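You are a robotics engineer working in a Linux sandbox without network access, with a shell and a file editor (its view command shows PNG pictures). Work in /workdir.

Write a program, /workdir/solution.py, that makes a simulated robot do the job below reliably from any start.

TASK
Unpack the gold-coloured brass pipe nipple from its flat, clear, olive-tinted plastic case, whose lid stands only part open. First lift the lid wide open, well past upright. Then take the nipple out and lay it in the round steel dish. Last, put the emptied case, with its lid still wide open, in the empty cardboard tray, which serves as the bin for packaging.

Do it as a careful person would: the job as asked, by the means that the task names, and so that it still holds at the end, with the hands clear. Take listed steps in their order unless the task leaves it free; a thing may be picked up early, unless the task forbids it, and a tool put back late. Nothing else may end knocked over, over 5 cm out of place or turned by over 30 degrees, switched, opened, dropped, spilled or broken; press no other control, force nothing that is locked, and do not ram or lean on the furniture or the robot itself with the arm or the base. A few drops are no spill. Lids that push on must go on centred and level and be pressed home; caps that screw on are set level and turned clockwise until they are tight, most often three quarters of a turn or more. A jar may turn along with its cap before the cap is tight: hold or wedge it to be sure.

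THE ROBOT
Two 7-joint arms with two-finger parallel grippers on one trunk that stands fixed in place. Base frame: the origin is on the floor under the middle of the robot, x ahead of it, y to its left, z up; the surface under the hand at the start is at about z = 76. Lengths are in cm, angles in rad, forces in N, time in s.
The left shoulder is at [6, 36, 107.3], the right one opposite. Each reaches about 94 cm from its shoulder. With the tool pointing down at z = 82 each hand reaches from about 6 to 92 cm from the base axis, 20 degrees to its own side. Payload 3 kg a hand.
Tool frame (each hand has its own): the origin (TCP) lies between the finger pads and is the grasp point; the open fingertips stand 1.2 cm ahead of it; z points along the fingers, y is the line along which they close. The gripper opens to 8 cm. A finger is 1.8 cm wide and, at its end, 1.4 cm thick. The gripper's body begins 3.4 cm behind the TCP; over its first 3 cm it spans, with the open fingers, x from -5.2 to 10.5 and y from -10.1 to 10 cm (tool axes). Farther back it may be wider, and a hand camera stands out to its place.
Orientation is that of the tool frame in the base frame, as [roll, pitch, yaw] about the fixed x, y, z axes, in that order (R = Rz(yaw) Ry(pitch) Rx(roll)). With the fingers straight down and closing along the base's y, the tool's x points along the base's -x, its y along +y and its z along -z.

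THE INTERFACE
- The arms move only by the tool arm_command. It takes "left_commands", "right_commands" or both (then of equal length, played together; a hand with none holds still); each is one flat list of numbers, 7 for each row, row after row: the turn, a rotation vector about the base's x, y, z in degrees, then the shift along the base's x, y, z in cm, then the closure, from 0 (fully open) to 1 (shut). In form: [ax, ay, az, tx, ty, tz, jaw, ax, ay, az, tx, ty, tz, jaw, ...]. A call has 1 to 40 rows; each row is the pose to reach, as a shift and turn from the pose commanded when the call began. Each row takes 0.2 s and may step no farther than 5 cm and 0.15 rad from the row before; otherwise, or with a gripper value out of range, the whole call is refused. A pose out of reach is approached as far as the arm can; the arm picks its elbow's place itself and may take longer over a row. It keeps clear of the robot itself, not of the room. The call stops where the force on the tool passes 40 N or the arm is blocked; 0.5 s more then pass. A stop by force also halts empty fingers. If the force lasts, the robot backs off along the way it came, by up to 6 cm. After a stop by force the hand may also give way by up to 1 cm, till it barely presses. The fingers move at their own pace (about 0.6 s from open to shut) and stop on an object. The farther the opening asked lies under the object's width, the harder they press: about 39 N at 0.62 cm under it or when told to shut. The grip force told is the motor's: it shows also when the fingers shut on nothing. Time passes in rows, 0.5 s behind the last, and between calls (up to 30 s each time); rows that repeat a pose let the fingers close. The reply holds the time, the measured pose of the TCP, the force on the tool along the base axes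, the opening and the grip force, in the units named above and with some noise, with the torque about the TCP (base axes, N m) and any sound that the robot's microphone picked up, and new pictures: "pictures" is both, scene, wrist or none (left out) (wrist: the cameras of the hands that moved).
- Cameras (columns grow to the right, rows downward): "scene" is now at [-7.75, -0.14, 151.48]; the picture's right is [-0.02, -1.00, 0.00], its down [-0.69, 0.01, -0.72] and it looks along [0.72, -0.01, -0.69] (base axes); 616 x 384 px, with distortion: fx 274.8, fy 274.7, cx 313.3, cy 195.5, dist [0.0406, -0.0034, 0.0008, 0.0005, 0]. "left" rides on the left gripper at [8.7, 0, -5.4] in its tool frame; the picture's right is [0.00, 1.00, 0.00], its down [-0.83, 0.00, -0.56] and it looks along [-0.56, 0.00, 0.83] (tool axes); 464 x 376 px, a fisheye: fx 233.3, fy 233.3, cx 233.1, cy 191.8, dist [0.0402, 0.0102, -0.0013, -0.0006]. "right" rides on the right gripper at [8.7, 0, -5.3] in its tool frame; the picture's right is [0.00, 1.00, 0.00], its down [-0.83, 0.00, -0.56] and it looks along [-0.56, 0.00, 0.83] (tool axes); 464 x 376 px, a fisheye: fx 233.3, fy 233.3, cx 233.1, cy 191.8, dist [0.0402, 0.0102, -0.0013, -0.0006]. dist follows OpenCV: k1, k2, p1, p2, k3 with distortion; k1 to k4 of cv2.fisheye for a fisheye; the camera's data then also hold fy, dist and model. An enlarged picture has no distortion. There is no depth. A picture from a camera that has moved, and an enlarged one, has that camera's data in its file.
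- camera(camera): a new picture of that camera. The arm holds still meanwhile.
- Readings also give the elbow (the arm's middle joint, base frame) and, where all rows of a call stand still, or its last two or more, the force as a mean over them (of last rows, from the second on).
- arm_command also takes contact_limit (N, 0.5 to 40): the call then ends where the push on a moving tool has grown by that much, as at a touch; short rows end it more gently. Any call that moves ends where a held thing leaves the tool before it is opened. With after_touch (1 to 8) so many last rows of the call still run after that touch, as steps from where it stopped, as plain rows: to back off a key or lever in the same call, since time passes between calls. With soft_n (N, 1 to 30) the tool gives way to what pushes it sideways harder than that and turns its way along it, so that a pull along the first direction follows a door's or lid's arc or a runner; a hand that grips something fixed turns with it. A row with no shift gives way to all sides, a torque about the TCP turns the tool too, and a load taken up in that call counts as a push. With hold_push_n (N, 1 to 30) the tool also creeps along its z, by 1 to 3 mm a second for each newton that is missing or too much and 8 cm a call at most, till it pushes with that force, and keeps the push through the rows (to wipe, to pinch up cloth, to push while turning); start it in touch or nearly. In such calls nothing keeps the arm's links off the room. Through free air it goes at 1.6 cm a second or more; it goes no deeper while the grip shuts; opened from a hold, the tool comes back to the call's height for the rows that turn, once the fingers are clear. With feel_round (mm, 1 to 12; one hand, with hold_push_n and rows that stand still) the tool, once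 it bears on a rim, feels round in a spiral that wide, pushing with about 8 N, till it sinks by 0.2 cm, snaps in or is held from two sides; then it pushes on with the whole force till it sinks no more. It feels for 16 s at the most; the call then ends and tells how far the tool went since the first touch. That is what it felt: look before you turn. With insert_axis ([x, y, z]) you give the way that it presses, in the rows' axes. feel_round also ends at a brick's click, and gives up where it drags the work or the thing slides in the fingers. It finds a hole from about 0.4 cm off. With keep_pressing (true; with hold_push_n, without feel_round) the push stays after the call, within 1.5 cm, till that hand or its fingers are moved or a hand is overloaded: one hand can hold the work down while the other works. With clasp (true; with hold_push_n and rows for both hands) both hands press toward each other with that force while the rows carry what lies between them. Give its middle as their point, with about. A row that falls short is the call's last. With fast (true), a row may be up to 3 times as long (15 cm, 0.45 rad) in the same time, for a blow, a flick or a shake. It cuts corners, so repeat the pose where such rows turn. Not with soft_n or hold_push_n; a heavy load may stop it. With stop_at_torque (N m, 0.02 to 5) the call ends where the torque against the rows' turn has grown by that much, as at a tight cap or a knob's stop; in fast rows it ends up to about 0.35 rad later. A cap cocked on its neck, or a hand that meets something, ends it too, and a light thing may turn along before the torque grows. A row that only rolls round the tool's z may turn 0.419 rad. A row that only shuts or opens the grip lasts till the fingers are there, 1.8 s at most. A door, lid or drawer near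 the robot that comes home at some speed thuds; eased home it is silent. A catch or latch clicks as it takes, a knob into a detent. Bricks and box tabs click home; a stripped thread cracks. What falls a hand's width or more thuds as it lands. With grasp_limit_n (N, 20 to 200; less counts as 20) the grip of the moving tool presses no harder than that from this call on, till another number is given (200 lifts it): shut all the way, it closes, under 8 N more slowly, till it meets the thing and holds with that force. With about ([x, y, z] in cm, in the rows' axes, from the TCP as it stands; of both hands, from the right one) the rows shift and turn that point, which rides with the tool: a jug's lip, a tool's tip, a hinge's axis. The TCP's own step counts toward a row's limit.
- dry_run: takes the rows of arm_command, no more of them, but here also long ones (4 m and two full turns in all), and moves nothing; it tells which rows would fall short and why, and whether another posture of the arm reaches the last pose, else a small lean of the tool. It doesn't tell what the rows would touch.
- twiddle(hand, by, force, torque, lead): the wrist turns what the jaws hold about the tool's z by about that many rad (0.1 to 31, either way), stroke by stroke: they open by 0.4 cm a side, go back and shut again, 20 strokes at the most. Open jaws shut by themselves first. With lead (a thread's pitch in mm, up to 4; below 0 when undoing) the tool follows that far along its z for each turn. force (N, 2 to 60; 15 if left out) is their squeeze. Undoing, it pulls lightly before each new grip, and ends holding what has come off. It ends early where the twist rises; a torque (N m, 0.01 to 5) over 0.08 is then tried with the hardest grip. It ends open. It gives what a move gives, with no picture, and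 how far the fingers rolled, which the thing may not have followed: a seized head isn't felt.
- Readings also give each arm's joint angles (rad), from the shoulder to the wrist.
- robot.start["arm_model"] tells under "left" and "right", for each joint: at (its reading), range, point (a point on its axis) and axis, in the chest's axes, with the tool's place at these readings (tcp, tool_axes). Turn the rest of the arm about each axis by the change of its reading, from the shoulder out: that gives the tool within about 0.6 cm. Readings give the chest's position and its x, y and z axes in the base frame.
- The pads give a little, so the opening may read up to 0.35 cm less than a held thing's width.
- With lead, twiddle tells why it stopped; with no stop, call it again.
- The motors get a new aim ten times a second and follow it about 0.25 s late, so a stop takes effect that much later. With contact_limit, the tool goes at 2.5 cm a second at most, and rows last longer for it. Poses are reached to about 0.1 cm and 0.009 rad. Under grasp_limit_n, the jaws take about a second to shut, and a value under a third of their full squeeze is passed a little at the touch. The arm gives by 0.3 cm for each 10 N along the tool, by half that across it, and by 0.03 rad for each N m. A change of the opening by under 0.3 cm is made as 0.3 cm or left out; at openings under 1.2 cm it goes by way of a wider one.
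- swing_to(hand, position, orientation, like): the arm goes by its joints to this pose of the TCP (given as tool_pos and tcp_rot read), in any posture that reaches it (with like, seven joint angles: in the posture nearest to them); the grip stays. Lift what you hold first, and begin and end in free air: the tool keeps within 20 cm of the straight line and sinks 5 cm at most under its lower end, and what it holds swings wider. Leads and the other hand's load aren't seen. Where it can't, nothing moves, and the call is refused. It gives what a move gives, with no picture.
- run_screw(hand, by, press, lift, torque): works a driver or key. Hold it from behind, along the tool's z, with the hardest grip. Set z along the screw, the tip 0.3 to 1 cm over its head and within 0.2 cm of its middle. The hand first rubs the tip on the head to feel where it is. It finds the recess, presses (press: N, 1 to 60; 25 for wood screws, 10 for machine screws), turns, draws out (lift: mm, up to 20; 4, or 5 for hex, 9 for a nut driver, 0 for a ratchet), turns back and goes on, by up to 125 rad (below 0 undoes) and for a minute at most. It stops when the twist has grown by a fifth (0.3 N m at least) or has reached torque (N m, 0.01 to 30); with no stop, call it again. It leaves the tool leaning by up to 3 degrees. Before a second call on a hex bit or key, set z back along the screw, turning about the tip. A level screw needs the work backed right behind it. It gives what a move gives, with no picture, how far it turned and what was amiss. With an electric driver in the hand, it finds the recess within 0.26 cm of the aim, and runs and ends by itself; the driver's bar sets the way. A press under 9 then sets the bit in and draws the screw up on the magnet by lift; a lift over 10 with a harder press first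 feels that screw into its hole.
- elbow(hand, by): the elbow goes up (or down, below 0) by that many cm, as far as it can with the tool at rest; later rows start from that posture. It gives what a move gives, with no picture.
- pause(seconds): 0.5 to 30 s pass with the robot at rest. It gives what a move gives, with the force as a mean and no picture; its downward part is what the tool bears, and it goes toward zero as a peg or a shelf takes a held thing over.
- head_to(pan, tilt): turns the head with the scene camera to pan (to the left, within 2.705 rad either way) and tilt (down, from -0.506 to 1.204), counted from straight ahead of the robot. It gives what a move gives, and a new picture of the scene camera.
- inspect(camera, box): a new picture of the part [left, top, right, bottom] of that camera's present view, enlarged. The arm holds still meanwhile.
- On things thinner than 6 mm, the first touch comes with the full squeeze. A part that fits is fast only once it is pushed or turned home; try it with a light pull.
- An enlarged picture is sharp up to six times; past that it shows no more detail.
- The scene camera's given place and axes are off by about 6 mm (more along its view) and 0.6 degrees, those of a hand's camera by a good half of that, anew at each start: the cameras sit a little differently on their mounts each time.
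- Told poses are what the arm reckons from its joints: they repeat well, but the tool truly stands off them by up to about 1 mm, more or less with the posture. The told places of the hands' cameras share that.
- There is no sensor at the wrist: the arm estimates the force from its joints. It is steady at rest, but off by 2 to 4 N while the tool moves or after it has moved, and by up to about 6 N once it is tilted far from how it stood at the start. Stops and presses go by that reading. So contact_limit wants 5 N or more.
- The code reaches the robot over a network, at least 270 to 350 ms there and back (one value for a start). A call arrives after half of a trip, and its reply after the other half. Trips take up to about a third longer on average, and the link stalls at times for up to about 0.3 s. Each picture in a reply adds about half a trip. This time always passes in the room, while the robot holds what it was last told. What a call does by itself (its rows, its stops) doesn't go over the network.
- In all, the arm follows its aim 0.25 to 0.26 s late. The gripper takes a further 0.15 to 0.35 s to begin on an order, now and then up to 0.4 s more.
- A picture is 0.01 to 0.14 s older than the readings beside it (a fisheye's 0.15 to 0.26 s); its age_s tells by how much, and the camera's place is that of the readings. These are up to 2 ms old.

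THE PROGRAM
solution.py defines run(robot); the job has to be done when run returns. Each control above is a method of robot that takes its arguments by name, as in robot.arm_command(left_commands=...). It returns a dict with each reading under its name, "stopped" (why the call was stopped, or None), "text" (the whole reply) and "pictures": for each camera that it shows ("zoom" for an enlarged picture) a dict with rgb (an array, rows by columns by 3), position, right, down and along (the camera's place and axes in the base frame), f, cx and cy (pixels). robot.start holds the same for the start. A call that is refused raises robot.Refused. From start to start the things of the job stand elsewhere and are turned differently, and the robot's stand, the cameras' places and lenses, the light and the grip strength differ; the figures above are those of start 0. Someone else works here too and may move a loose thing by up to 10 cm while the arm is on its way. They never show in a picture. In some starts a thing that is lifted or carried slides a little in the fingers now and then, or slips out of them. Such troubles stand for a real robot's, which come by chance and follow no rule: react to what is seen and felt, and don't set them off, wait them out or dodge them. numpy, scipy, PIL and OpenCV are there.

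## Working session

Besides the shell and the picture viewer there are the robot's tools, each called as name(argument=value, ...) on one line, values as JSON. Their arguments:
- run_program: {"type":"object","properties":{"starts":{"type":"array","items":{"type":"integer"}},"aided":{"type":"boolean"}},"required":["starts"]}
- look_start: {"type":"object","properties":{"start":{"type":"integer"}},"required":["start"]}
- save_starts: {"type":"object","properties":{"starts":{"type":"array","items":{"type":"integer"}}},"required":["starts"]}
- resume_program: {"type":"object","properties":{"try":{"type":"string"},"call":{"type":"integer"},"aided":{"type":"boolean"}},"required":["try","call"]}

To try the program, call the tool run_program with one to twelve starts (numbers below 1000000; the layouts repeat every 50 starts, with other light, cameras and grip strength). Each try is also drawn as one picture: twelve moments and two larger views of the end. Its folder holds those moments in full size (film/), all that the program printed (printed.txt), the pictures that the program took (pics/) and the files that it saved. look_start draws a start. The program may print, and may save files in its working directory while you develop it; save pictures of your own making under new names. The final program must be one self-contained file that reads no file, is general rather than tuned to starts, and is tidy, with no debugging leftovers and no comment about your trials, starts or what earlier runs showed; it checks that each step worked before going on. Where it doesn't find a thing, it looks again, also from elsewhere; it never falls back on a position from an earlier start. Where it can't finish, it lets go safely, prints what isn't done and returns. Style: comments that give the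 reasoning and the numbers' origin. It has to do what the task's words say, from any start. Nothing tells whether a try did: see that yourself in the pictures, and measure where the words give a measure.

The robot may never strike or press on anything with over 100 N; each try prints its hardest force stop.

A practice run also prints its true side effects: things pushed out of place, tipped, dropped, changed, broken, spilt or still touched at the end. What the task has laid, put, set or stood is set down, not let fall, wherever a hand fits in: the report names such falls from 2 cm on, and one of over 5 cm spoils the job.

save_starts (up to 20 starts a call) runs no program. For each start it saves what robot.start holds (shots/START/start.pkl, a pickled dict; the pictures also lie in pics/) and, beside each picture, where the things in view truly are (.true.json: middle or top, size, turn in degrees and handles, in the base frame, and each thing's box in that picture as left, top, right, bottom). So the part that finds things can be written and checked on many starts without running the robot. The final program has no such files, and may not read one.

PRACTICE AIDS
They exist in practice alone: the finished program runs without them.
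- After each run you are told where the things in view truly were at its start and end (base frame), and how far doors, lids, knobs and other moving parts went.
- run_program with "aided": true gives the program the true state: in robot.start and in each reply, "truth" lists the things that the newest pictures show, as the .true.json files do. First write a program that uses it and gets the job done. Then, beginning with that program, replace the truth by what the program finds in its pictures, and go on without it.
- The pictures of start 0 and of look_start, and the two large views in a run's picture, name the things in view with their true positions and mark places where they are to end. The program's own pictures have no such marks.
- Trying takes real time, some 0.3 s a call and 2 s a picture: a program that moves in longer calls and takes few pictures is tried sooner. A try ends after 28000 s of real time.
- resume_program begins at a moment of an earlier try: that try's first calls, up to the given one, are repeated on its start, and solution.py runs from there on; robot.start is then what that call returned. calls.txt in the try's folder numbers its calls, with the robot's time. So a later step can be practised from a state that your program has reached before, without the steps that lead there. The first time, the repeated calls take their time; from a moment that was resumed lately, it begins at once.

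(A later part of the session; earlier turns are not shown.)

View /tmp/m0.png

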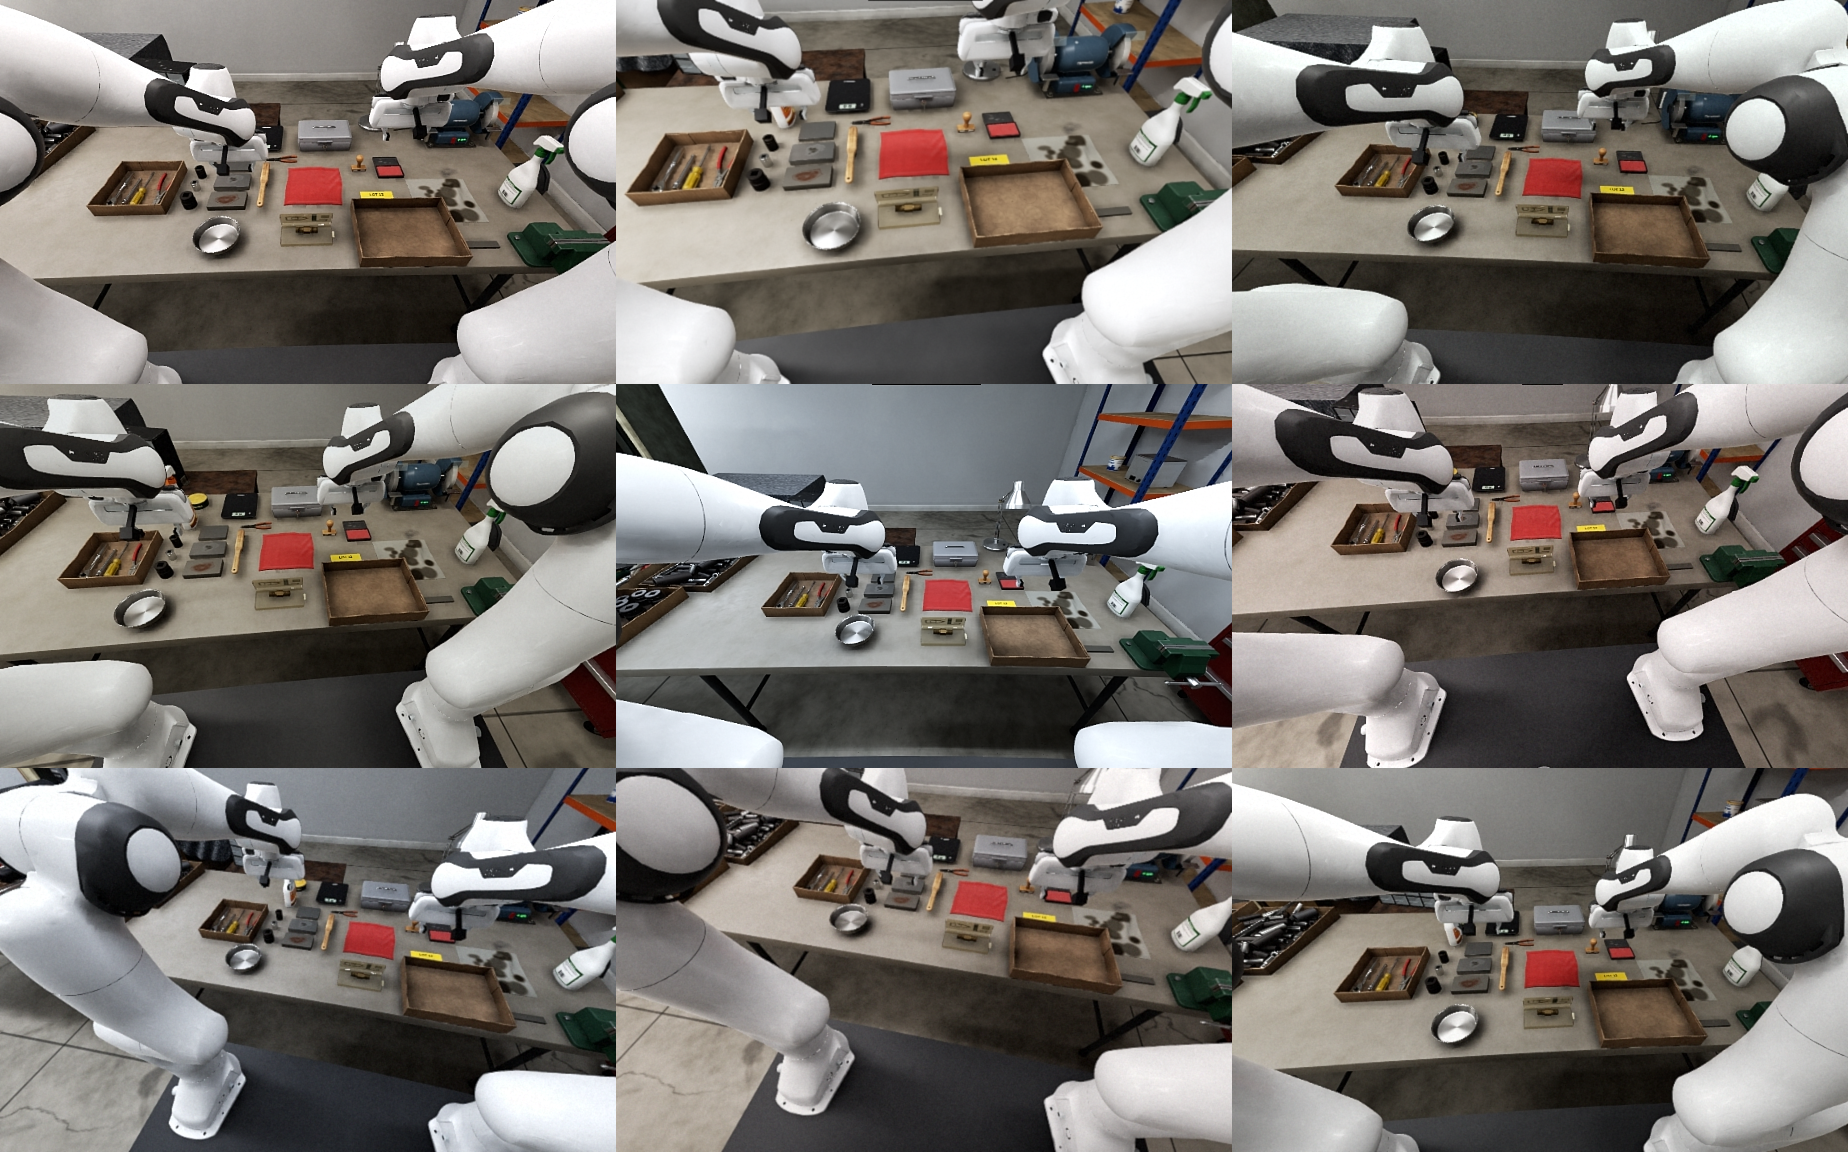

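```bash
cd /workdir; cat > summ.py <<'E'
import json,pickle,glob,numpy as np
for s in range(50):
    try: d=pickle.load(open(f'shots/{s}/start.pkl','rb'))
    except: continue
    T={}
    for c in ['scene','left','right']:
        for t in json.load(open(f'shots/{s}/pics/000_{c}.true.json'))['things']:
            T.setdefault(t['name']+('_top' if 'top' in t else ''),t)
    g=lambda n,k: T.get(n,{}).get(k)
    print(s,'case',g('clear pliers case','centre'),g('clear pliers case','yaw'),'lid',g('clear pliers case lid','now'),'nip',g('pipe nipple','centre'),g('pipe nipple','yaw'),'dish',g('dish_top','top'),'tray',g('sold tray_top','top'),g('sold tray_top','yaw'),'f',d['pictures']['scene']['f'],d['pictures']['left']['f'], d['pictures']['scene']['rgb'].shape, d['pictures']['left']['rgb'].shape)
E
python summ.py
```

```text
0 case [49.8, -0.4, 76.7] -180.0 lid 71.0 nip [51.7, -0.1, 77.4] -90.0 dish [48.9, 29.4, 77.4] tray [50.0, -33.0, 76.5] 0.0 f 274.8 233.3 (384, 616, 3) (376, 464, 3)
1 case [44.8, -0.4, 76.7] -180.0 lid 71.0 nip [46.7, -0.1, 77.4] -90.0 dish [41.3, 20.4, 77.4] tray [45.0, -33.0, 76.5] 0.0 f 313.9 233.3 (384, 616, 3) (376, 464, 3)
2 case [49.8, 4.6, 76.7] -180.0 lid 71.0 nip [51.7, 4.9, 77.4] -90.0 dish [47.5, 41.6, 77.4] tray [50.0, -28.0, 76.5] 0.0 f 275.9 233.3 (384, 616, 3) (376, 464, 3)
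3 case [44.8, 4.6, 76.7] -180.0 lid 71.0 nip [46.7, 4.9, 77.4] -90.0 dish [43.0, 50.5, 77.4] tray [45.0, -28.0, 76.5] 0.0 f 245.0 233.3 (384, 616, 3) (376, 464, 3)
4 case [54.8, -5.4, 76.7] -180.0 lid 71.0 nip [56.7, -5.1, 77.4] -90.0 dish [56.2, 29.7, 77.4] tray [55.0, -38.0, 76.5] 0.0 f 238.8 233.3 (384, 616, 3) (376, 464, 3)
5 case [49.8, -0.4, 76.7] -180.0 lid 71.0 nip [51.7, -0.1, 77.4] -90.0 dish [45.1, 27.4, 77.4] tray [50.0, -33.0, 76.5] 0.0 f 230.6 233.3 (384, 616, 3) (376, 464, 3)
6 case [49.8, -5.4, 76.7] -180.0 lid 71.0 nip [51.7, -5.1, 77.4] -90.0 dish [50.6, 44.8, 77.4] tray [50.0, -38.0, 76.5] 0.0 f 228.2 233.3 (384, 616, 3) (376, 464, 3)
7 case [54.8, -0.4, 76.7] -180.0 lid 71.0 nip [56.7, -0.1, 77.4] -90.0 dish [55.8, 47.1, 77.4] tray [55.0, -33.0, 76.5] 0.0 f 249.8 233.3 (384, 616, 3) (376, 464, 3)
8 case [44.8, -5.4, 76.7] -180.0 lid 71.0 nip [46.7, -5.1, 77.4] -90.0 dish [42.4, 26.5, 77.4] tray [45.0, -38.0, 76.5] 0.0 f 251.0 233.3 (384, 616, 3) (376, 464, 3)
9 case [49.8, 4.6, 76.7] -180.0 lid 71.0 nip [51.7, 4.9, 77.4] -90.0 dish [49.9, 40.3, 77.4] tray [50.0, -28.0, 76.5] 0.0 f 232.2 233.3 (384, 616, 3) (376, 464, 3)
10 case [44.8, -5.4, 76.7] -180.0 lid 71.0 nip [46.7, -5.1, 77.4] -90.0 dish [45.7, 30.7, 77.4] tray [45.0, -38.0, 76.5] 0.0 f 258.9 233.3 (384, 616, 3) (376, 464, 3)
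11 case [54.8, 4.6, 76.7] -180.0 lid 71.0 nip [56.7, 4.9, 77.4] -90.0 dish [54.7, 25.0, 77.4] tray [55.0, -28.0, 76.5] 0.0 f 235.2 233.3 (384, 616, 3) (376, 464, 3)
12 case [49.8, -0.4, 76.7] -180.0 lid 71.0 nip [51.7, -0.1, 77.4] -90.0 dish [49.6, 35.9, 77.4] tray [50.0, -33.0, 76.5] 0.0 f 232.7 233.3 (384, 616, 3) (376, 464, 3)
13 case [54.8, -0.4, 76.7] -180.0 lid 71.0 nip [56.7, -0.1, 77.4] -90.0 dish [55.8, 44.5, 77.4] tray [55.0, -33.0, 76.5] 0.0 f 286.3 233.3 (384, 616, 3) (376, 464, 3)
14 case [44.8, 4.6, 76.7] -180.0 lid 71.0 nip [46.7, 4.9, 77.4] -90.0 dish [42.4, 32.4, 77.4] tray [45.0, -28.0, 76.5] 0.0 f 289.0 233.3 (384, 616, 3) (376, 464, 3)
15 case [44.8, -5.4, 76.7] -180.0 lid 71.0 nip [46.7, -5.1, 77.4] -90.0 dish [46.5, 30.6, 77.4] tray [45.0, -38.0, 76.5] 0.0 f 245.6 233.3 (384, 616, 3) (376, 464, 3)
16 case [44.8, -0.4, 76.7] -180.0 lid 71.0 nip [46.7, -0.1, 77.4] -90.0 dish [41.5, 26.1, 77.4] tray [45.0, -33.0, 76.5] 0.0 f 281.6 233.3 (384, 616, 3) (376, 464, 3)
17 case [49.8, 4.6, 76.7] -180.0 lid 71.0 nip [51.7, 4.9, 77.4] -90.0 dish [45.6, 27.4, 77.4] tray [50.0, -28.0, 76.5] 0.0 f 251.1 233.3 (384, 616, 3) (376, 464, 3)
18 case [49.8, -5.4, 76.7] -180.0 lid 71.0 nip [51.7, -5.1, 77.4] -90.0 dish [50.7, 39.8, 77.4] tray [50.0, -38.0, 76.5] 0.0 f 296.3 233.3 (384, 616, 3) (376, 464, 3)
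19 case [54.8, -5.4, 76.7] -180.0 lid 71.0 nip [56.7, -5.1, 77.4] -90.0 dish [50.1, 20.7, 77.4] tray [55.0, -38.0, 76.5] 0.0 f 254.7 233.3 (384, 616, 3) (376, 464, 3)
20 case [54.8, -0.4, 76.7] -180.0 lid 71.0 nip [56.7, -0.1, 77.4] -90.0 dish [52.6, 36.6, 77.4] tray [55.0, -33.0, 76.5] 0.0 f 310.2 233.3 (384, 616, 3) (376, 464, 3)
21 case [54.8, 4.6, 76.7] -180.0 lid 71.0 nip [56.7, 4.9, 77.4] -90.0 dish [54.9, 44.0, 77.4] tray [55.0, -28.0, 76.5] 0.0 f 229.2 233.3 (384, 616, 3) (376, 464, 3)
22 case [49.8, -5.4, 76.7] -180.0 lid 71.0 nip [51.7, -5.1, 77.4] -90.0 dish [50.5, 33.0, 77.4] tray [50.0, -38.0, 76.5] 0.0 f 292.5 233.3 (384, 616, 3) (376, 464, 3)
23 case [49.8, 4.6, 76.7] -180.0 lid 71.0 nip [51.7, 4.9, 77.4] -90.0 dish [48.2, 53.8, 77.4] tray [50.0, -28.0, 76.5] 0.0 f 255.1 233.3 (384, 616, 3) (376, 464, 3)
24 case [44.8, 4.6, 76.7] -180.0 lid 71.0 nip [46.7, 4.9, 77.4] -90.0 dish [43.1, 51.7, 77.4] tray [45.0, -28.0, 76.5] 0.0 f 242.4 233.3 (384, 616, 3) (376, 464, 3)
25 case [54.8, -5.4, 76.7] -180.0 lid 71.0 nip [56.7, -5.1, 77.4] -90.0 dish [54.3, 41.0, 77.4] tray [55.0, -38.0, 76.5] 0.0 f 290.1 233.3 (384, 616, 3) (376, 464, 3)
26 case [49.8, -5.4, 76.7] -180.0 lid 71.0 nip [51.7, -5.1, 77.4] -90.0 dish [51.0, 30.7, 77.4] tray [50.0, -38.0, 76.5] 0.0 f 294.5 233.3 (384, 616, 3) (376, 464, 3)
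27 case [49.8, -5.4, 76.7] -180.0 lid 71.0 nip [51.7, -5.1, 77.4] -90.0 dish [50.7, 36.1, 77.4] tray [50.0, -38.0, 76.5] 0.0 f 272.1 233.3 (384, 616, 3) (376, 464, 3)
28 case [49.8, -5.4, 76.7] -180.0 lid 71.0 nip [51.7, -5.1, 77.4] -90.0 dish [49.6, 31.9, 77.4] tray [50.0, -38.0, 76.5] 0.0 f 293.5 233.3 (384, 616, 3) (376, 464, 3)
29 case [49.8, -5.4, 76.7] -180.0 lid 71.0 nip [51.7, -5.1, 77.4] -90.0 dish [48.6, 33.1, 77.4] tray [50.0, -38.0, 76.5] 0.0 f 313.8 233.3 (384, 616, 3) (376, 464, 3)
```

```bash
cd /workdir; mkdir -p dev; cat > dev/base.py <<'E'
import numpy as np, cv2, pickle
from scipy.spatial.transform import Rotation as Rot

DOWN = np.diag([-1.0, 1.0, -1.0])
def rz(d): return Rot.from_euler('z', d, degrees=True).as_matrix()
def ry(d): return Rot.from_euler('y', d, degrees=True).as_matrix()
def rx(d): return Rot.from_euler('x', d, degrees=True).as_matrix()

class Bot:
    def __init__(s, robot):
        s.r = robot; s.last = robot.start
        s.jaw = {h: float(np.clip(1 - robot.start[h + '_opening'] / 8.0, 0, 1)) for h in ('left', 'right')}
        s.n = 0
    def pose(s, h):
        return np.array(s.last[h + '_tool_pos'], float), Rot.from_euler('xyz', s.last[h + '_tcp_rot']).as_matrix()
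    def rows(s, h, way, step=4.0, turn=0.12):
        p0, R0 = s.pose(h); p, R, j = p0, R0, s.jaw[h]; out = []
        for (q, Q, k) in way:
            q = p if q is None else np.array(q, float); Q = R if Q is None else Q; k = j if k is None else k
            rv = Rot.from_matrix(Q @ R.T).as_rotvec()
            n = max(1, int(np.ceil(max(np.linalg.norm(q - p) / step, np.linalg.norm(rv) / turn))))
            for i in range(1, n + 1):
                Ri = Rot.from_rotvec(rv * i / n).as_matrix() @ R
                out.append([*Rot.from_matrix(Ri @ R0.T).as_rotvec(degrees=True), *(p + (q - p) * i / n - p0), k])
            p, R, j = q, Q, k
        s.jaw[h] = j
        return out
    def go(s, h, way, step=4.0, turn=0.12, **kw):
        rows = s.rows(h, way, step, turn)
        s.last = s.r.arm_command(**{h + '_commands': [float(x) for r in rows for x in r]}, **kw)
        L = s.last
        print(f"t={L['clock']:.1f}", h, L[h + '_tool_pos'], L[h + '_tcp_rot'], 'F', L[h + '_wrist_force'], 'open', L[h + '_opening'], L[h + '_finger_force'], 'stop', L['stopped'])
        return L
    def save(s, name, rep):
        pickle.dump({k: v for k, v in rep.items()}, open(name + '.pkl', 'wb'))
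def truth(rep, name, top=False):
    for t in rep.get('truth', []):
        if t['name'] == name and (('top' in t) == top): return t
E
cat dev/base.py > solution.py; cat >> solution.py <<'E'

def run(robot):
    b = Bot(robot)
    print(type(robot.start['truth']), str(robot.start['truth'])[:300])
    c = np.array([49.8, -0.4, 76.0])
    b.go('right', [([50, -35, 112], DOWN, 0)])
    r = b.go('left', [([c[0] + 2, c[1], 94], DOWN, 0)], pictures='both'); b.save('a', r)
    print(r['text'])
    r = robot.inspect(camera='scene', box=[260, 190, 363, 254]); b.save('z0', r); print(r['text']); print({k: v for k, v in r['pictures']['zoom'].items() if k != 'rgb'}, r['pictures']['zoom']['rgb'].shape)
    r = b.go('left', [([c[0] - 3, c[1], 88], DOWN, 0)], pictures='wrist'); b.save('b', r)
    r = robot.inspect(camera='left', box=[90, 60, 380, 290]); b.save('z1', r); print(r['text']); print({k: v for k, v in r['pictures']['zoom'].items() if k != 'rgb'}, r['pictures']['zoom']['rgb'].shape)
    r = robot.inspect(camera='left', box=[90, 100, 230, 240]); b.save('z2', r)
    r = robot.inspect(camera='left', box=[230, 100, 370, 240]); b.save('z3', r)
    r = b.go('left', [([c[0] - 3, c[1] + 10, 94], DOWN, 0), ([c[0] + 2, c[1] + 13, 88], rz(-90) @ DOWN, 0)], pictures='wrist'); b.save('c', r)
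    r = robot.inspect(camera='left', box=[110, 60, 350, 290]); b.save('z4', r)
E
```

```text
(no output)
```

run_program(starts=[0], aided=true)

```text
start 0: the program ran to its end; ended at 12 s after 9 calls; force stops 0; side effects: none; picture: runs/003_start0/film.png
truly, at the start (base frame, cm): clear pliers case lid middle [53.3, 0.0, 81.6], turned to 71.0 degrees (shut 0.0, open 170.0); pipe nipple middle [51.7, -0.1, 77.4], turned -90.0 degrees; dish top [48.9, 29.4, 77.4], turned 139.0 degrees; clear pliers case middle [49.8, -0.4, 76.7], turned -180.0 degrees; sold tray top [50.0, -33.0, 76.5], turned 0.0 degrees; steel parts dish middle [48.9, 29.4, 78.1], turned 139.0 degrees; steel bench block middle [67.0, 30.0, 77.1], turned -90.0 degrees; wire brush middle [75.0, 17.0, 78.0], turned 0.0 degrees; sold tray middle [50.0, -33.0, 78.9], turned 0.0 degrees; loose impact socket middle [66.0, 44.0, 78.8], turned -90.0 degrees; machinist riser block middle [78.0, 30.0, 77.1], turned -90.0 degrees; coin middle [63.0, -19.0, 76.1], turned -90.0 degrees; lot ticket middle [68.0, -28.0, 76.0], turned -90.0 degrees; chrome socket middle [75.0, 44.0, 78.0], turned -90.0 degrees; microfibre cloth middle [76.2, -3.2, 76.3], its own corners [[64.8, 8.6, 76.3], [64.3, -13.8, 76.3], [86.9, -14.5, 76.3], [87.4, 7.9, 76.4]], 100% lying open; rubber stamp middle [86.0, -23.0, 79.9], turned -90.0 degrees
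truly, at the end (base frame, cm): clear pliers case lid middle [53.3, 0.0, 81.6], turned to 71.0 degrees (shut 0.0, open 170.0); pipe nipple middle [51.7, -0.1, 77.4], turned -90.0 degrees; dish top [48.9, 29.4, 77.4], turned 139.0 degrees; clear pliers case middle [49.8, -0.4, 76.7], turned -180.0 degrees; sold tray top [50.0, -33.0, 76.5], turned 0.0 degrees; steel parts dish middle [48.9, 29.4, 78.1], turned 139.0 degrees; steel bench block middle [67.0, 30.0, 77.1], turned -90.0 degrees; wire brush middle [75.0, 17.0, 78.0], turned 0.0 degrees; microfibre cloth middle [76.2, -3.2, 76.3], its own corners [[64.8, 8.6, 76.3], [64.3, -13.8, 76.3], [86.9, -14.5, 76.3], [87.4, 7.9, 76.4]], 100% lying open; machinist riser block middle [78.0, 30.0, 77.1], turned -90.0 degrees; sold tray middle [50.0, -33.0, 78.9], turned 0.0 degrees; loose impact socket middle [66.0, 44.0, 78.8], turned -90.0 degrees; chrome socket middle [75.0, 44.0, 78.0], turned -90.0 degrees; lot ticket middle [68.0, -28.0, 76.0], turned -90.0 degrees; steel flat bar middle [45.0, -57.0, 76.4], turned -90.0 degrees; pliers handle middle [92.9, 10.1, 76.4], turned to 1.2 degrees (shut 0.0, open 32.0)
truly, parts that move: clear pliers case lid turns from 0 (shut) to 170 (open) degrees: 71 at the start, 71 to 71 on the way, 71 at the end; pliers handle turns from 0 (shut) to 32 (open) degrees: 1.2 at the start, 1.2 to 1.2 on the way, 1.2 at the end
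<class 'list'> [{'name': 'clear pliers case lid', 'centre': [53.3, 0.0, 81.6], 'handles': [[51.5, 0.0, 85.4]], 'moves': 'turns', 'axis': [0.0, 1.0, 0.0], 'pivot': [53.9, 0.0, 77.4], 'now': 71.0, 'shut_open': [0.0, 170.0]}, {'name': 'pipe nipple', 'centre': [51.7, -0.1, 77.4], 'size': [7.7, 2.7, 2.3], 'yaw': -90.0,
t=1.3 right [50.03, -35.0, 112.0] [3.14, 0.005, 3.141] F [0.8, 0.7, 0.6] open 7.99 0.0 stop None
t=3.4 left [51.71, -0.39, 94.02] [3.138, 0.0, -3.14] F [-0.2, -0.4, 0.1] open 7.99 0.1 stop None
clock: 3.4
left_tool_pos: [51.71, -0.39, 94.02]
left_tcp_rot: [3.138, 0.0, -3.14]
left_wrist_force: [-0.2, -0.4, 0.1]
left_ft_torque: [0.07, 0.06, -0.02]
left_opening: 7.99
left_finger_force: 0.1
left_joint angles: [0.449, 0.278, 0.232, 2.07, -0.091, 0.806, 0.737]
left_elbow: [19.9, 27.18, 135.51]
right_tool_pos: [50.01, -34.99, 112.01]
right_tcp_rot: [-3.142, 0.002, 3.142]
right_wrist_force: [0.5, -0.6, -0.9]
right_ft_torque: [0.12, -0.06, 0.03]
right_opening: 7.99
right_finger_force: 0.1
right_joint angles: [0.047, -0.361, -0.023, 2.327, -0.009, 1.175, 0.03]
right_elbow: [2.51, -36.3, 139.81]
left joints allow a turn about the tool's z of: [4.887, -1.396]
chest position: [-0.04, 0.03, 107.3]
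chest axes: [[1.0, -0.0001, 0.0001], [0.0001, 1.0, -0.0002], [-0.0001, 0.0002, 1.0]]
head pan, tilt: [-0.016, 0.763]
5.99 times; it has an f, cx and cy of its own
{'position': array([-7.7400e+00, -1.4000e-01,  1.5148e+02]), 'right': array([-0.0158, -0.9999,  0.    ]), 'down': array([-0.691 ,  0.0109, -0.7228]), 'along': array([ 0.7227, -0.0114, -0.6911]), 'f': 1645.2, 'cx': 318.7, 'cy': 34.2, 'age_s': 0.045} (385, 616, 3)
t=5.6 left [46.89, -0.36, 88.0] [-3.141, 0.002, 3.142] F [0.6, -1.0, -0.5] open 7.99 0.0 stop None
1.27 times; it has an f, cx and cy of its own
{'position': array([38.18, -0.38, 93.3 ]), 'right': array([-8.0e-04,  1.0e+00,  1.6e-03]), 'down': array([ 8.270e-01, -2.000e-04,  5.621e-01]), 'along': array([ 0.5621,  0.0017, -0.827 ]), 'f': 295.6, 'cx': 227.8, 'cy': 262.8, 'age_s': 0.199} (464, 464, 3)
t=11.6 left [51.76, 12.59, 87.97] [-3.138, -0.003, 1.564] F [0.3, 0.3, -0.8] open 7.99 0.1 stop None
```

```bash
cd /workdir; ls -R runs/003_start0 | head -60; cat runs/003_start0/calls.txt | cut -c1-200; python -c "
from PIL import Image
import pickle
W=Image.new('RGB',(1860,1400))
def g(n,c): return Image.fromarray(pickle.load(open(f'runs/003_start0/{n}.pkl','rb'))['pictures'][c]['rgb'])
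W.paste(g('z0','zoom'),(0,0)); W.paste(g('a','left'),(620,0)); W.paste(g('b','left'),(1090,0))
W.paste(g('z1','zoom').resize((600,600)),(0,390)); W.paste(g('z2','zoom').resize((600,600)),(610,390)); W.paste(g('z3','zoom').resize((600,600)),(1220,390))
W.paste(g('c','left'),(0,1000)); W.paste(g('z4','zoom').resize((400,400)),(470,1000))
W.save('/tmp/m.png')
"
```

```text
runs/003_start0:
a.pkl
b.pkl
c.pkl
calls.txt
film
film.png
pics
printed.txt
solution.py
z0.pkl
z1.pkl
z2.pkl
z3.pkl
z4.pkl

runs/003_start0/film:
00_0s.png
01_0s.png
02_3s.png
03_3s.png
04_3s.png
05_3s.png
06_12s.png
07_12s.png
08_12s.png
09_12s.png
10_12s.png
11_12s.png

runs/003_start0/pics:
000_left.json
000_left.png
000_right.json
000_right.png
000_scene.json
000_scene.png
002_left.json
002_left.png
002_scene.json
002_scene.png
003_zoom.json
003_zoom.png
004_left.json
004_left.png
005_zoom.json
005_zoom.png
006_zoom.json
006_zoom.png
007_zoom.json
007_zoom.png
008_left.json
008_left.png
010_zoom.json
010_zoom.png
1 1.3 s arm_command
2 3.4 s arm_command
3 4.1 s inspect
4 5.6 s arm_command
5 6.1 s inspect
6 6.7 s inspect
7 7.2 s inspect
8 11.6 s arm_command
9 12.2 s inspect
```

View /tmp/m.png

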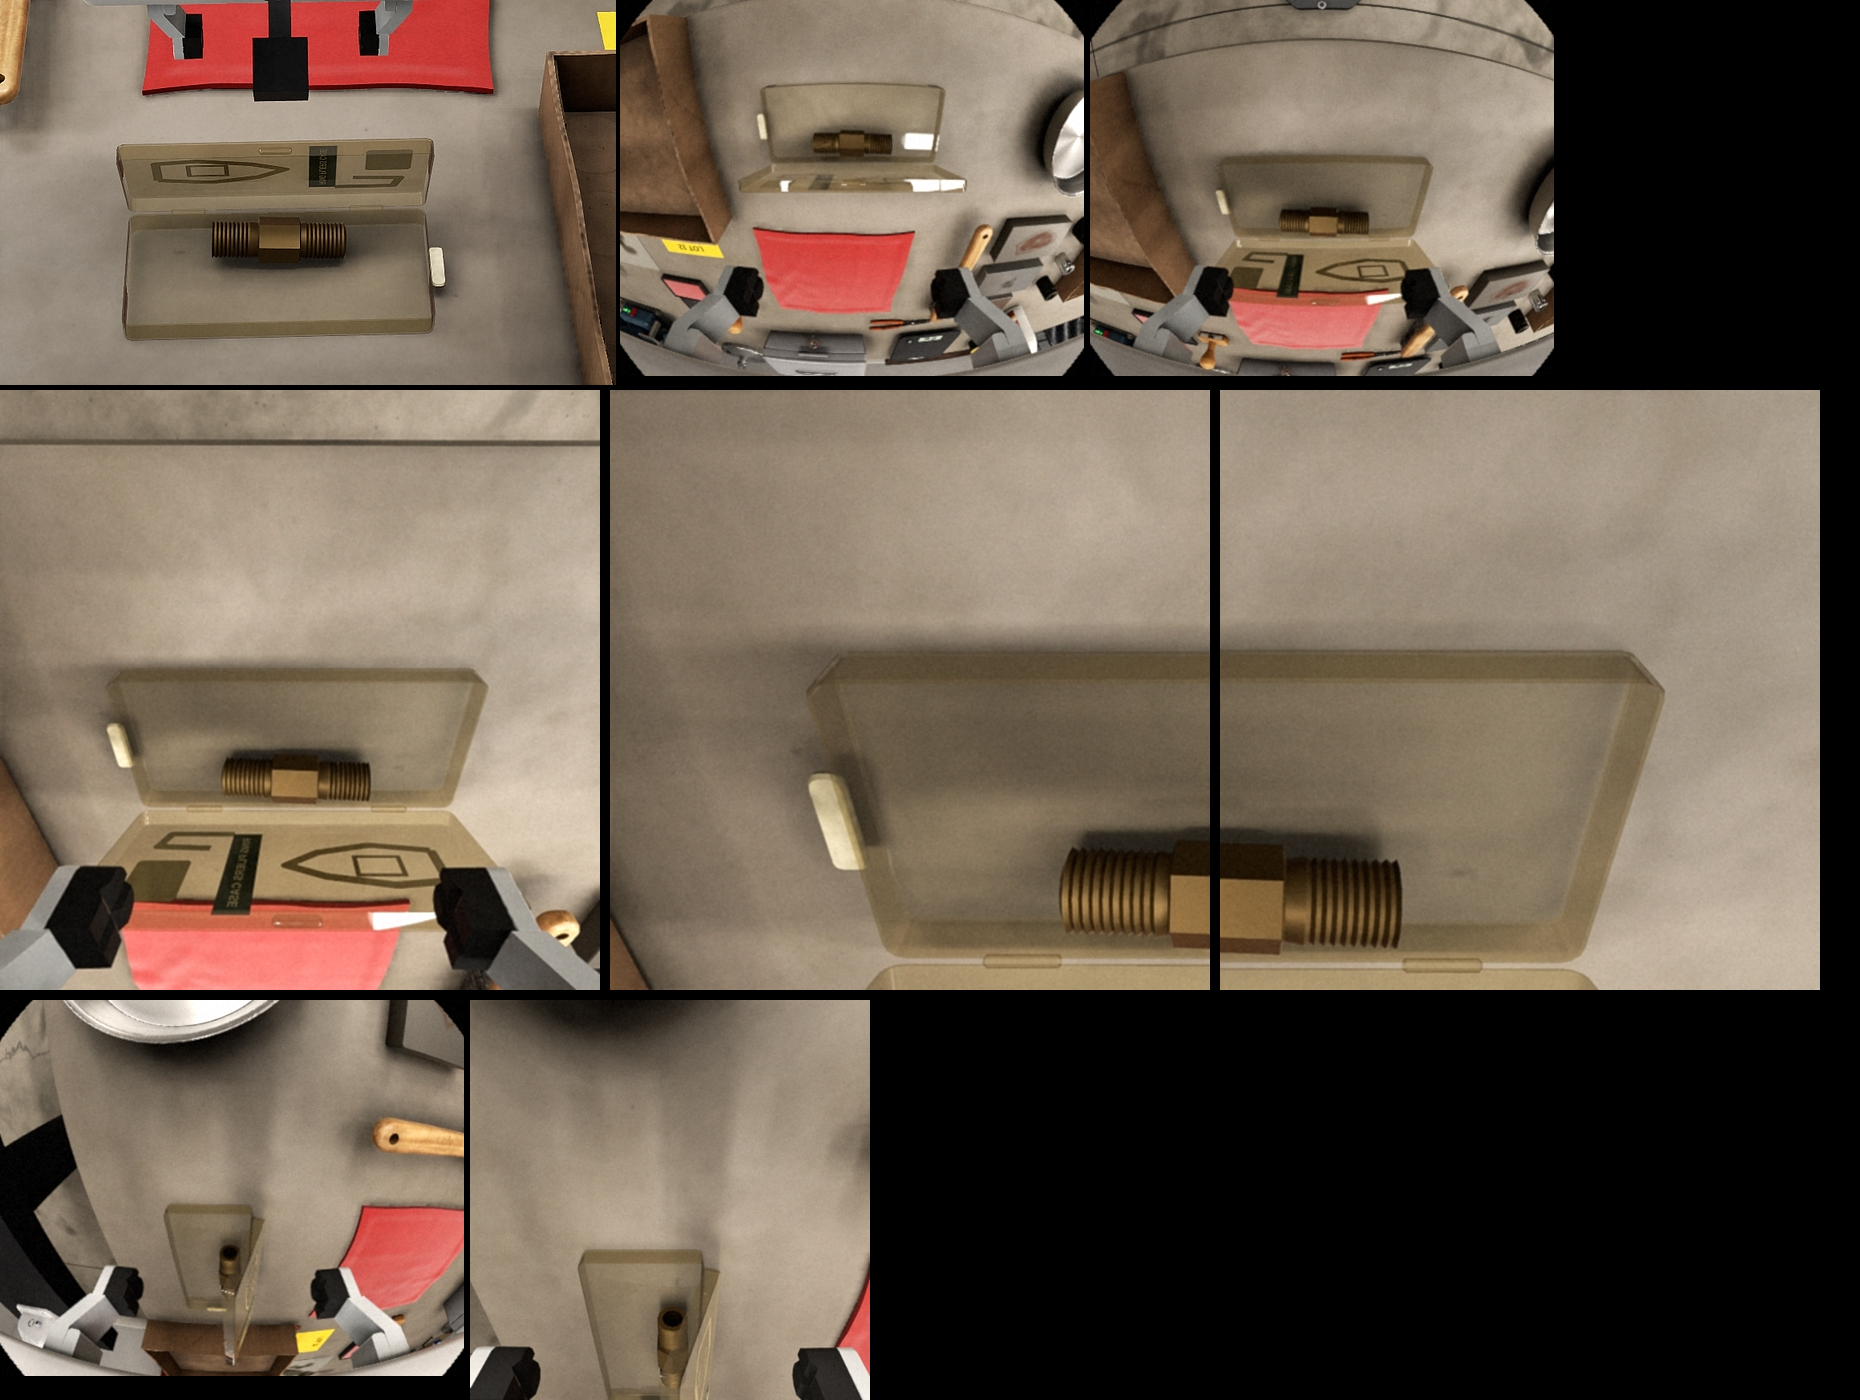

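```bash
cd /workdir; cat dev/base.py > solution.py; cat >> solution.py <<'E'

def show(r):
    for n in ('clear pliers case', 'clear pliers case lid', 'pipe nipple'):
        t = truth(r, n)
        if t: print('    ', n, t.get('centre'), t.get('yaw'), t.get('tilt'), t.get('now'), t.get('pivot'))

def run(robot):
    b = Bot(robot)
    px, py = 53.9, 0.0
    b.go('right', [([50, -35, 112], DOWN, 0)])
    # fingertip height, shut
    b.go('left', [([50, 15, 90], DOWN, 1), ([50, 15, 80], DOWN, 1)])
    r = b.go('left', [([50, 15, 76], DOWN, 1)], step=0.3, contact_limit=5, pictures='both'); print(r['text'])
    r = robot.inspect(camera='scene', box=[180, 150, 340, 250]); b.save('z0', r); b.last = r
    b.go('left', [([50, 15, 80], DOWN, 1)])
    b.go('left', [([47, 13, 90], DOWN, 1), ([47, 0, 90], DOWN, 1), ([48, 0, 84.5], DOWN, 1)])
    for x, z in [(51, 84.5), (53, 84.5), (55, 84.3), (57, 83.3), (58.5, 81.8), (59.3, 80.3), (59.5, 79.3)]:
        r = b.go('left', [([x, 0, z], DOWN, 1)], step=0.6, pictures='wrist'); show(r)
    r = b.go('left', [([57, 0, 84], DOWN, 1), ([53, 0, 94], DOWN, 0)], pictures='both'); show(r); b.save('a', r)
    r = robot.inspect(camera='scene', box=[260, 190, 363, 254]); b.save('z1', r)
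E
```

```text
(no output)
```

run_program(starts=[0], aided=true)

```text
start 0: the program crashed; ended at 8 s after 4 calls; force stops 1, the hardest at 40 N; side effects: none; picture: runs/004_start0/film.png
truly, at the start (base frame, cm): clear pliers case lid middle [53.3, 0.0, 81.6], turned to 71.0 degrees (shut 0.0, open 170.0); pipe nipple middle [51.7, -0.1, 77.4], turned -90.0 degrees; dish top [48.9, 29.4, 77.4], turned 139.0 degrees; clear pliers case middle [49.8, -0.4, 76.7], turned -180.0 degrees; sold tray top [50.0, -33.0, 76.5], turned 0.0 degrees; steel parts dish middle [48.9, 29.4, 78.1], turned 139.0 degrees; steel bench block middle [67.0, 30.0, 77.1], turned -90.0 degrees; wire brush middle [75.0, 17.0, 78.0], turned 0.0 degrees; sold tray middle [50.0, -33.0, 78.9], turned 0.0 degrees; loose impact socket middle [66.0, 44.0, 78.8], turned -90.0 degrees; machinist riser block middle [78.0, 30.0, 77.1], turned -90.0 degrees; coin middle [63.0, -19.0, 76.1], turned -90.0 degrees; lot ticket middle [68.0, -28.0, 76.0], turned -90.0 degrees; chrome socket middle [75.0, 44.0, 78.0], turned -90.0 degrees; microfibre cloth middle [76.2, -3.2, 76.3], its own corners [[64.8, 8.6, 76.3], [64.3, -13.8, 76.3], [86.9, -14.5, 76.3], [87.4, 7.9, 76.4]], 100% lying open; rubber stamp middle [86.0, -23.0, 79.9], turned -90.0 degrees
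truly, at the end (base frame, cm): clear pliers case lid middle [54.2, -0.4, 79.6], turned to 20.5 degrees (shut 0.0, open 170.0); pipe nipple middle [54.3, -0.5, 77.4], turned -100.0 degrees; dish top [48.9, 29.4, 77.4], turned 139.0 degrees; clear pliers case middle [53.6, -0.7, 76.7], turned 167.0 degrees; sold tray top [50.0, -33.0, 76.5], turned 0.0 degrees; steel parts dish middle [48.9, 29.4, 78.1], turned 139.0 degrees; steel bench block middle [67.0, 30.0, 77.1], turned -90.0 degrees; wire brush middle [75.0, 17.0, 78.0], turned 0.0 degrees; machinist riser block middle [78.0, 30.0, 77.1], turned -90.0 degrees; microfibre cloth middle [76.2, -3.2, 76.3], its own corners [[64.8, 8.6, 76.3], [64.3, -13.8, 76.3], [86.9, -14.5, 76.3], [87.4, 7.9, 76.4]], 100% lying open; loose impact socket middle [66.0, 44.0, 78.8], turned -90.0 degrees; sold tray middle [50.0, -33.0, 78.9], turned 0.0 degrees; chrome socket middle [75.0, 44.0, 78.0], turned -90.0 degrees; lot ticket middle [68.0, -28.0, 76.0], turned -90.0 degrees; steel flat bar middle [45.0, -57.0, 76.4], turned -90.0 degrees; lapping plate middle [90.0, 30.0, 76.7], turned -90.0 degrees
truly, parts that move: clear pliers case lid turns from 0 (shut) to 170 (open) degrees: 71 at the start, 20.5 to 71 on the way, 20.5 at the end
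t=1.3 right [49.97, -34.96, 111.93] [3.14, 0.005, 3.141] F [0.7, 0.4, 0.9] open 7.99 0.0 stop None
t=3.6 left [49.92, 15.01, 80.02] [3.141, -0.002, -3.14] F [-0.2, -0.2, -0.6] open 0.0 27.1 stop None
t=6.7 left [49.96, 15.01, 77.23] [3.142, 0.0, -3.138] F [-0.8, -0.3, 0.1] open 0.99 0.0 stop stopped in row 12 (left hand): the force on the tool passed its limit at 40 N (the readings are from after the stop); the commanded pose is now the measured one
clock: 6.7
left_tool_pos: [49.96, 15.01, 77.23]
left_tcp_rot: [3.142, 0.0, -3.138]
left_wrist_force: [-0.8, -0.3, 0.1]
left_ft_torque: [-0.15, 0.1, 0.0]
left_opening: 0.99
left_finger_force: 0.0
left_joint angles: [0.339, 0.443, 0.086, 2.407, -0.129, 0.293, 0.543]
left_elbow: [25.61, 28.29, 132.3]
right_tool_pos: [50.04, -34.99, 111.99]
right_tcp_rot: [-3.142, 0.002, 3.142]
right_wrist_force: [-0.2, -0.9, -0.9]
right_ft_torque: [0.32, 0.09, 0.01]
right_opening: 7.99
right_finger_force: 0.0
right_joint angles: [0.047, -0.361, -0.023, 2.325, -0.009, 1.175, 0.031]
right_elbow: [2.61, -36.3, 139.81]
left joints allow a turn about the tool's z of: [4.887, -2.443]
chest position: [-0.03, 0.01, 107.3]
chest axes: [[1.0, 0.0, 0.0], [0.0, 1.0, 0.0], [0.0, 0.0, 1.0]]
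head pan, tilt: [-0.016, 0.763]
stops so far: 1, the hardest at 40 N
stopped in row 12 (left hand): the force on the tool passed its limit at 40 N (the readings are from after the stop); the commanded pose is now the measured one
Traceback (most recent call last):
  File "solution.py", line 53, in run
    b.go('left', [([50, 15, 80], DOWN, 1)])
    ~~~~^^^^^^^^^^^^^^^^^^^^^^^^^^^^^^^^^^^
  File "solution.py", line 29, in go
    rows = s.rows(h, way, step, turn)
  File "solution.py", line 17, in rows
    p0, R0 = s.pose(h); p, R, j = p0, R0, s.jaw[h]; out = []
             ~~~~~~^^^
  File "solution.py", line 15, in pose
    return np.array(s.last[h + '_tool_pos'], float), Rot.from_euler('xyz', s.last[h + '_tcp_rot']).as_matrix()
                    ~~~~~~^^^^^^^^^^^^^^^^^
KeyError: 'left_tool_pos'
```

View /workdir/runs/004_start0/film.png

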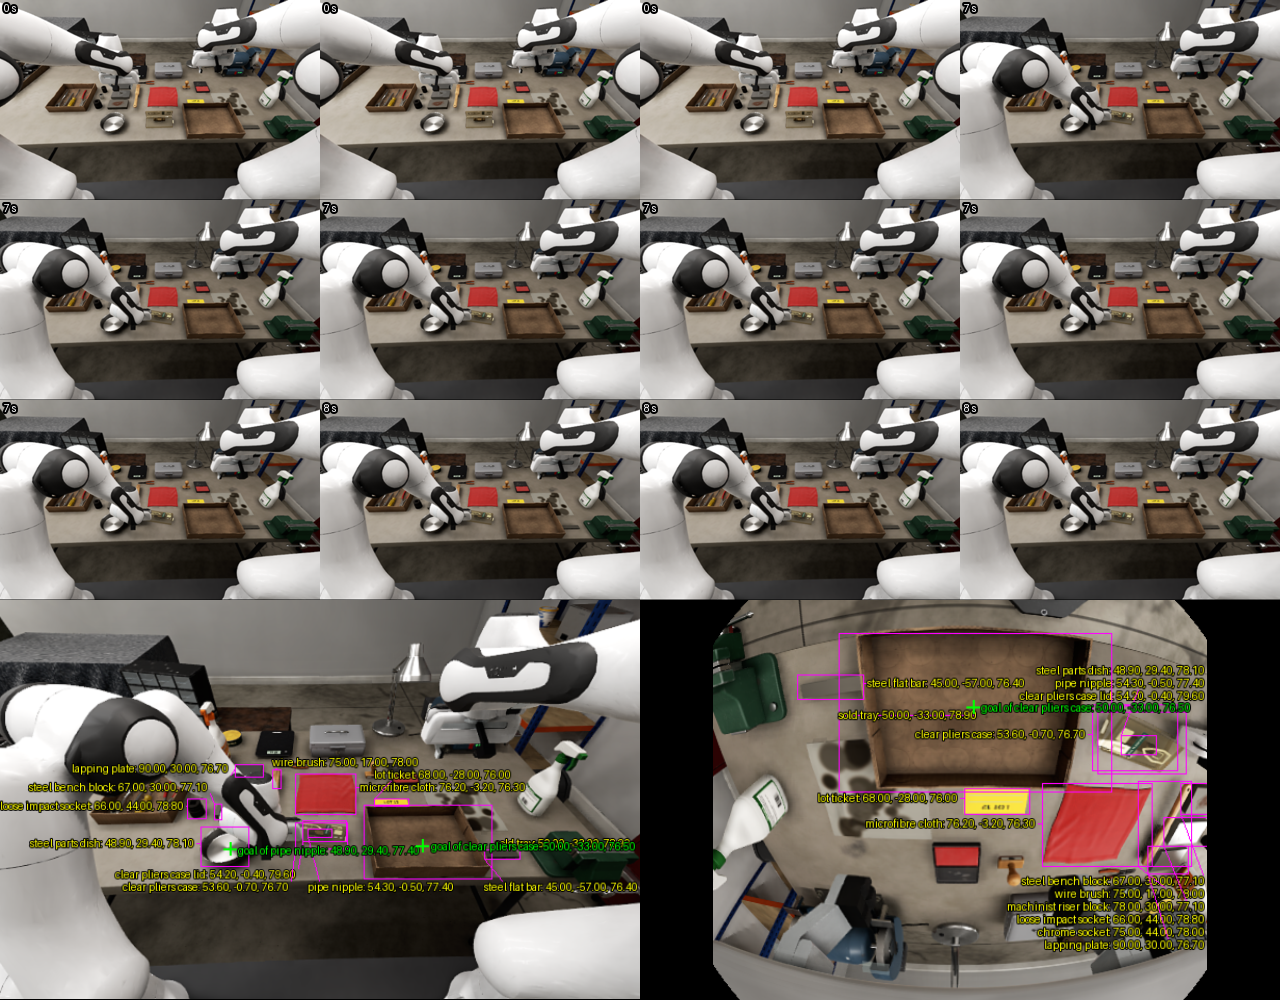

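```bash
cd /workdir; ls runs/004_start0/film runs/004_start0/pics; python -c "
from PIL import Image
import glob
for f in glob.glob('runs/004_start0/film/*')[:1]: print(Image.open(f).size)"
```

```text
runs/004_start0/film:
00_0s.png
01_0s.png
02_0s.png
03_7s.png
04_7s.png
05_7s.png
06_7s.png
07_7s.png
08_7s.png
09_8s.png
10_8s.png
11_8s.png

runs/004_start0/pics:
000_left.json
000_left.png
000_right.json
000_right.png
000_scene.json
000_scene.png
003_left.json
003_left.png
003_scene.json
003_scene.png
004_zoom.json
004_zoom.png
(640, 400)
```

```bash
cd /workdir; cat dev/base.py > solution.py; cat >> solution.py <<'E'

def show(r):
    for n in ('clear pliers case', 'clear pliers case lid', 'pipe nipple'):
        t = truth(r, n)
        if t: print('    ', n, t.get('centre'), t.get('yaw'), t.get('tilt'), t.get('now'), t.get('pivot'))

def run(robot):
    b = Bot(robot)
    px, py = 53.9, 0.0
    b.go('left', [([50, 32, 100], DOWN, 1)])
    # the right camera looks at the left gripper
    b.go('right', [([48, -12, 100], rz(90) @ ry(-50) @ DOWN, 0)])
    for i,(j,yaw) in enumerate([(0,0),(0,-90),(1,-90)]):
        b.go('left', [([48, 18, 100], rz(yaw) @ DOWN, j), (None, None, j), (None, None, j), (None, None, j)])
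        b.save(f'g{i}', robot.camera(camera='right'))
        b.save(f'h{i}', robot.inspect(camera='right', box=[112, 20, 352, 260]))
    b.go('right', [([50, -35, 112], DOWN, 0)])
    b.go('left', [([47, 13, 92], DOWN, 1), ([47, 0, 92], DOWN, 1), ([48, 0, 84.5], DOWN, 1)])
    for x, z in [(51, 84.5), (53, 84.5), (55, 84.3), (57, 83.3), (58.5, 81.8), (59.3, 80.3), (59.5, 79.3)]:
        r = b.go('left', [([x, 0, z], DOWN, 1)], step=0.6, pictures='wrist'); show(r)
    r = b.go('left', [([57, 0, 84], DOWN, 1), ([53, 0, 94], DOWN, 0)], pictures='both'); show(r); b.save('a', r)
    r = robot.inspect(camera='scene', box=[260, 190, 363, 254]); b.save('z1', r)
E
```

```text
(no output)
```

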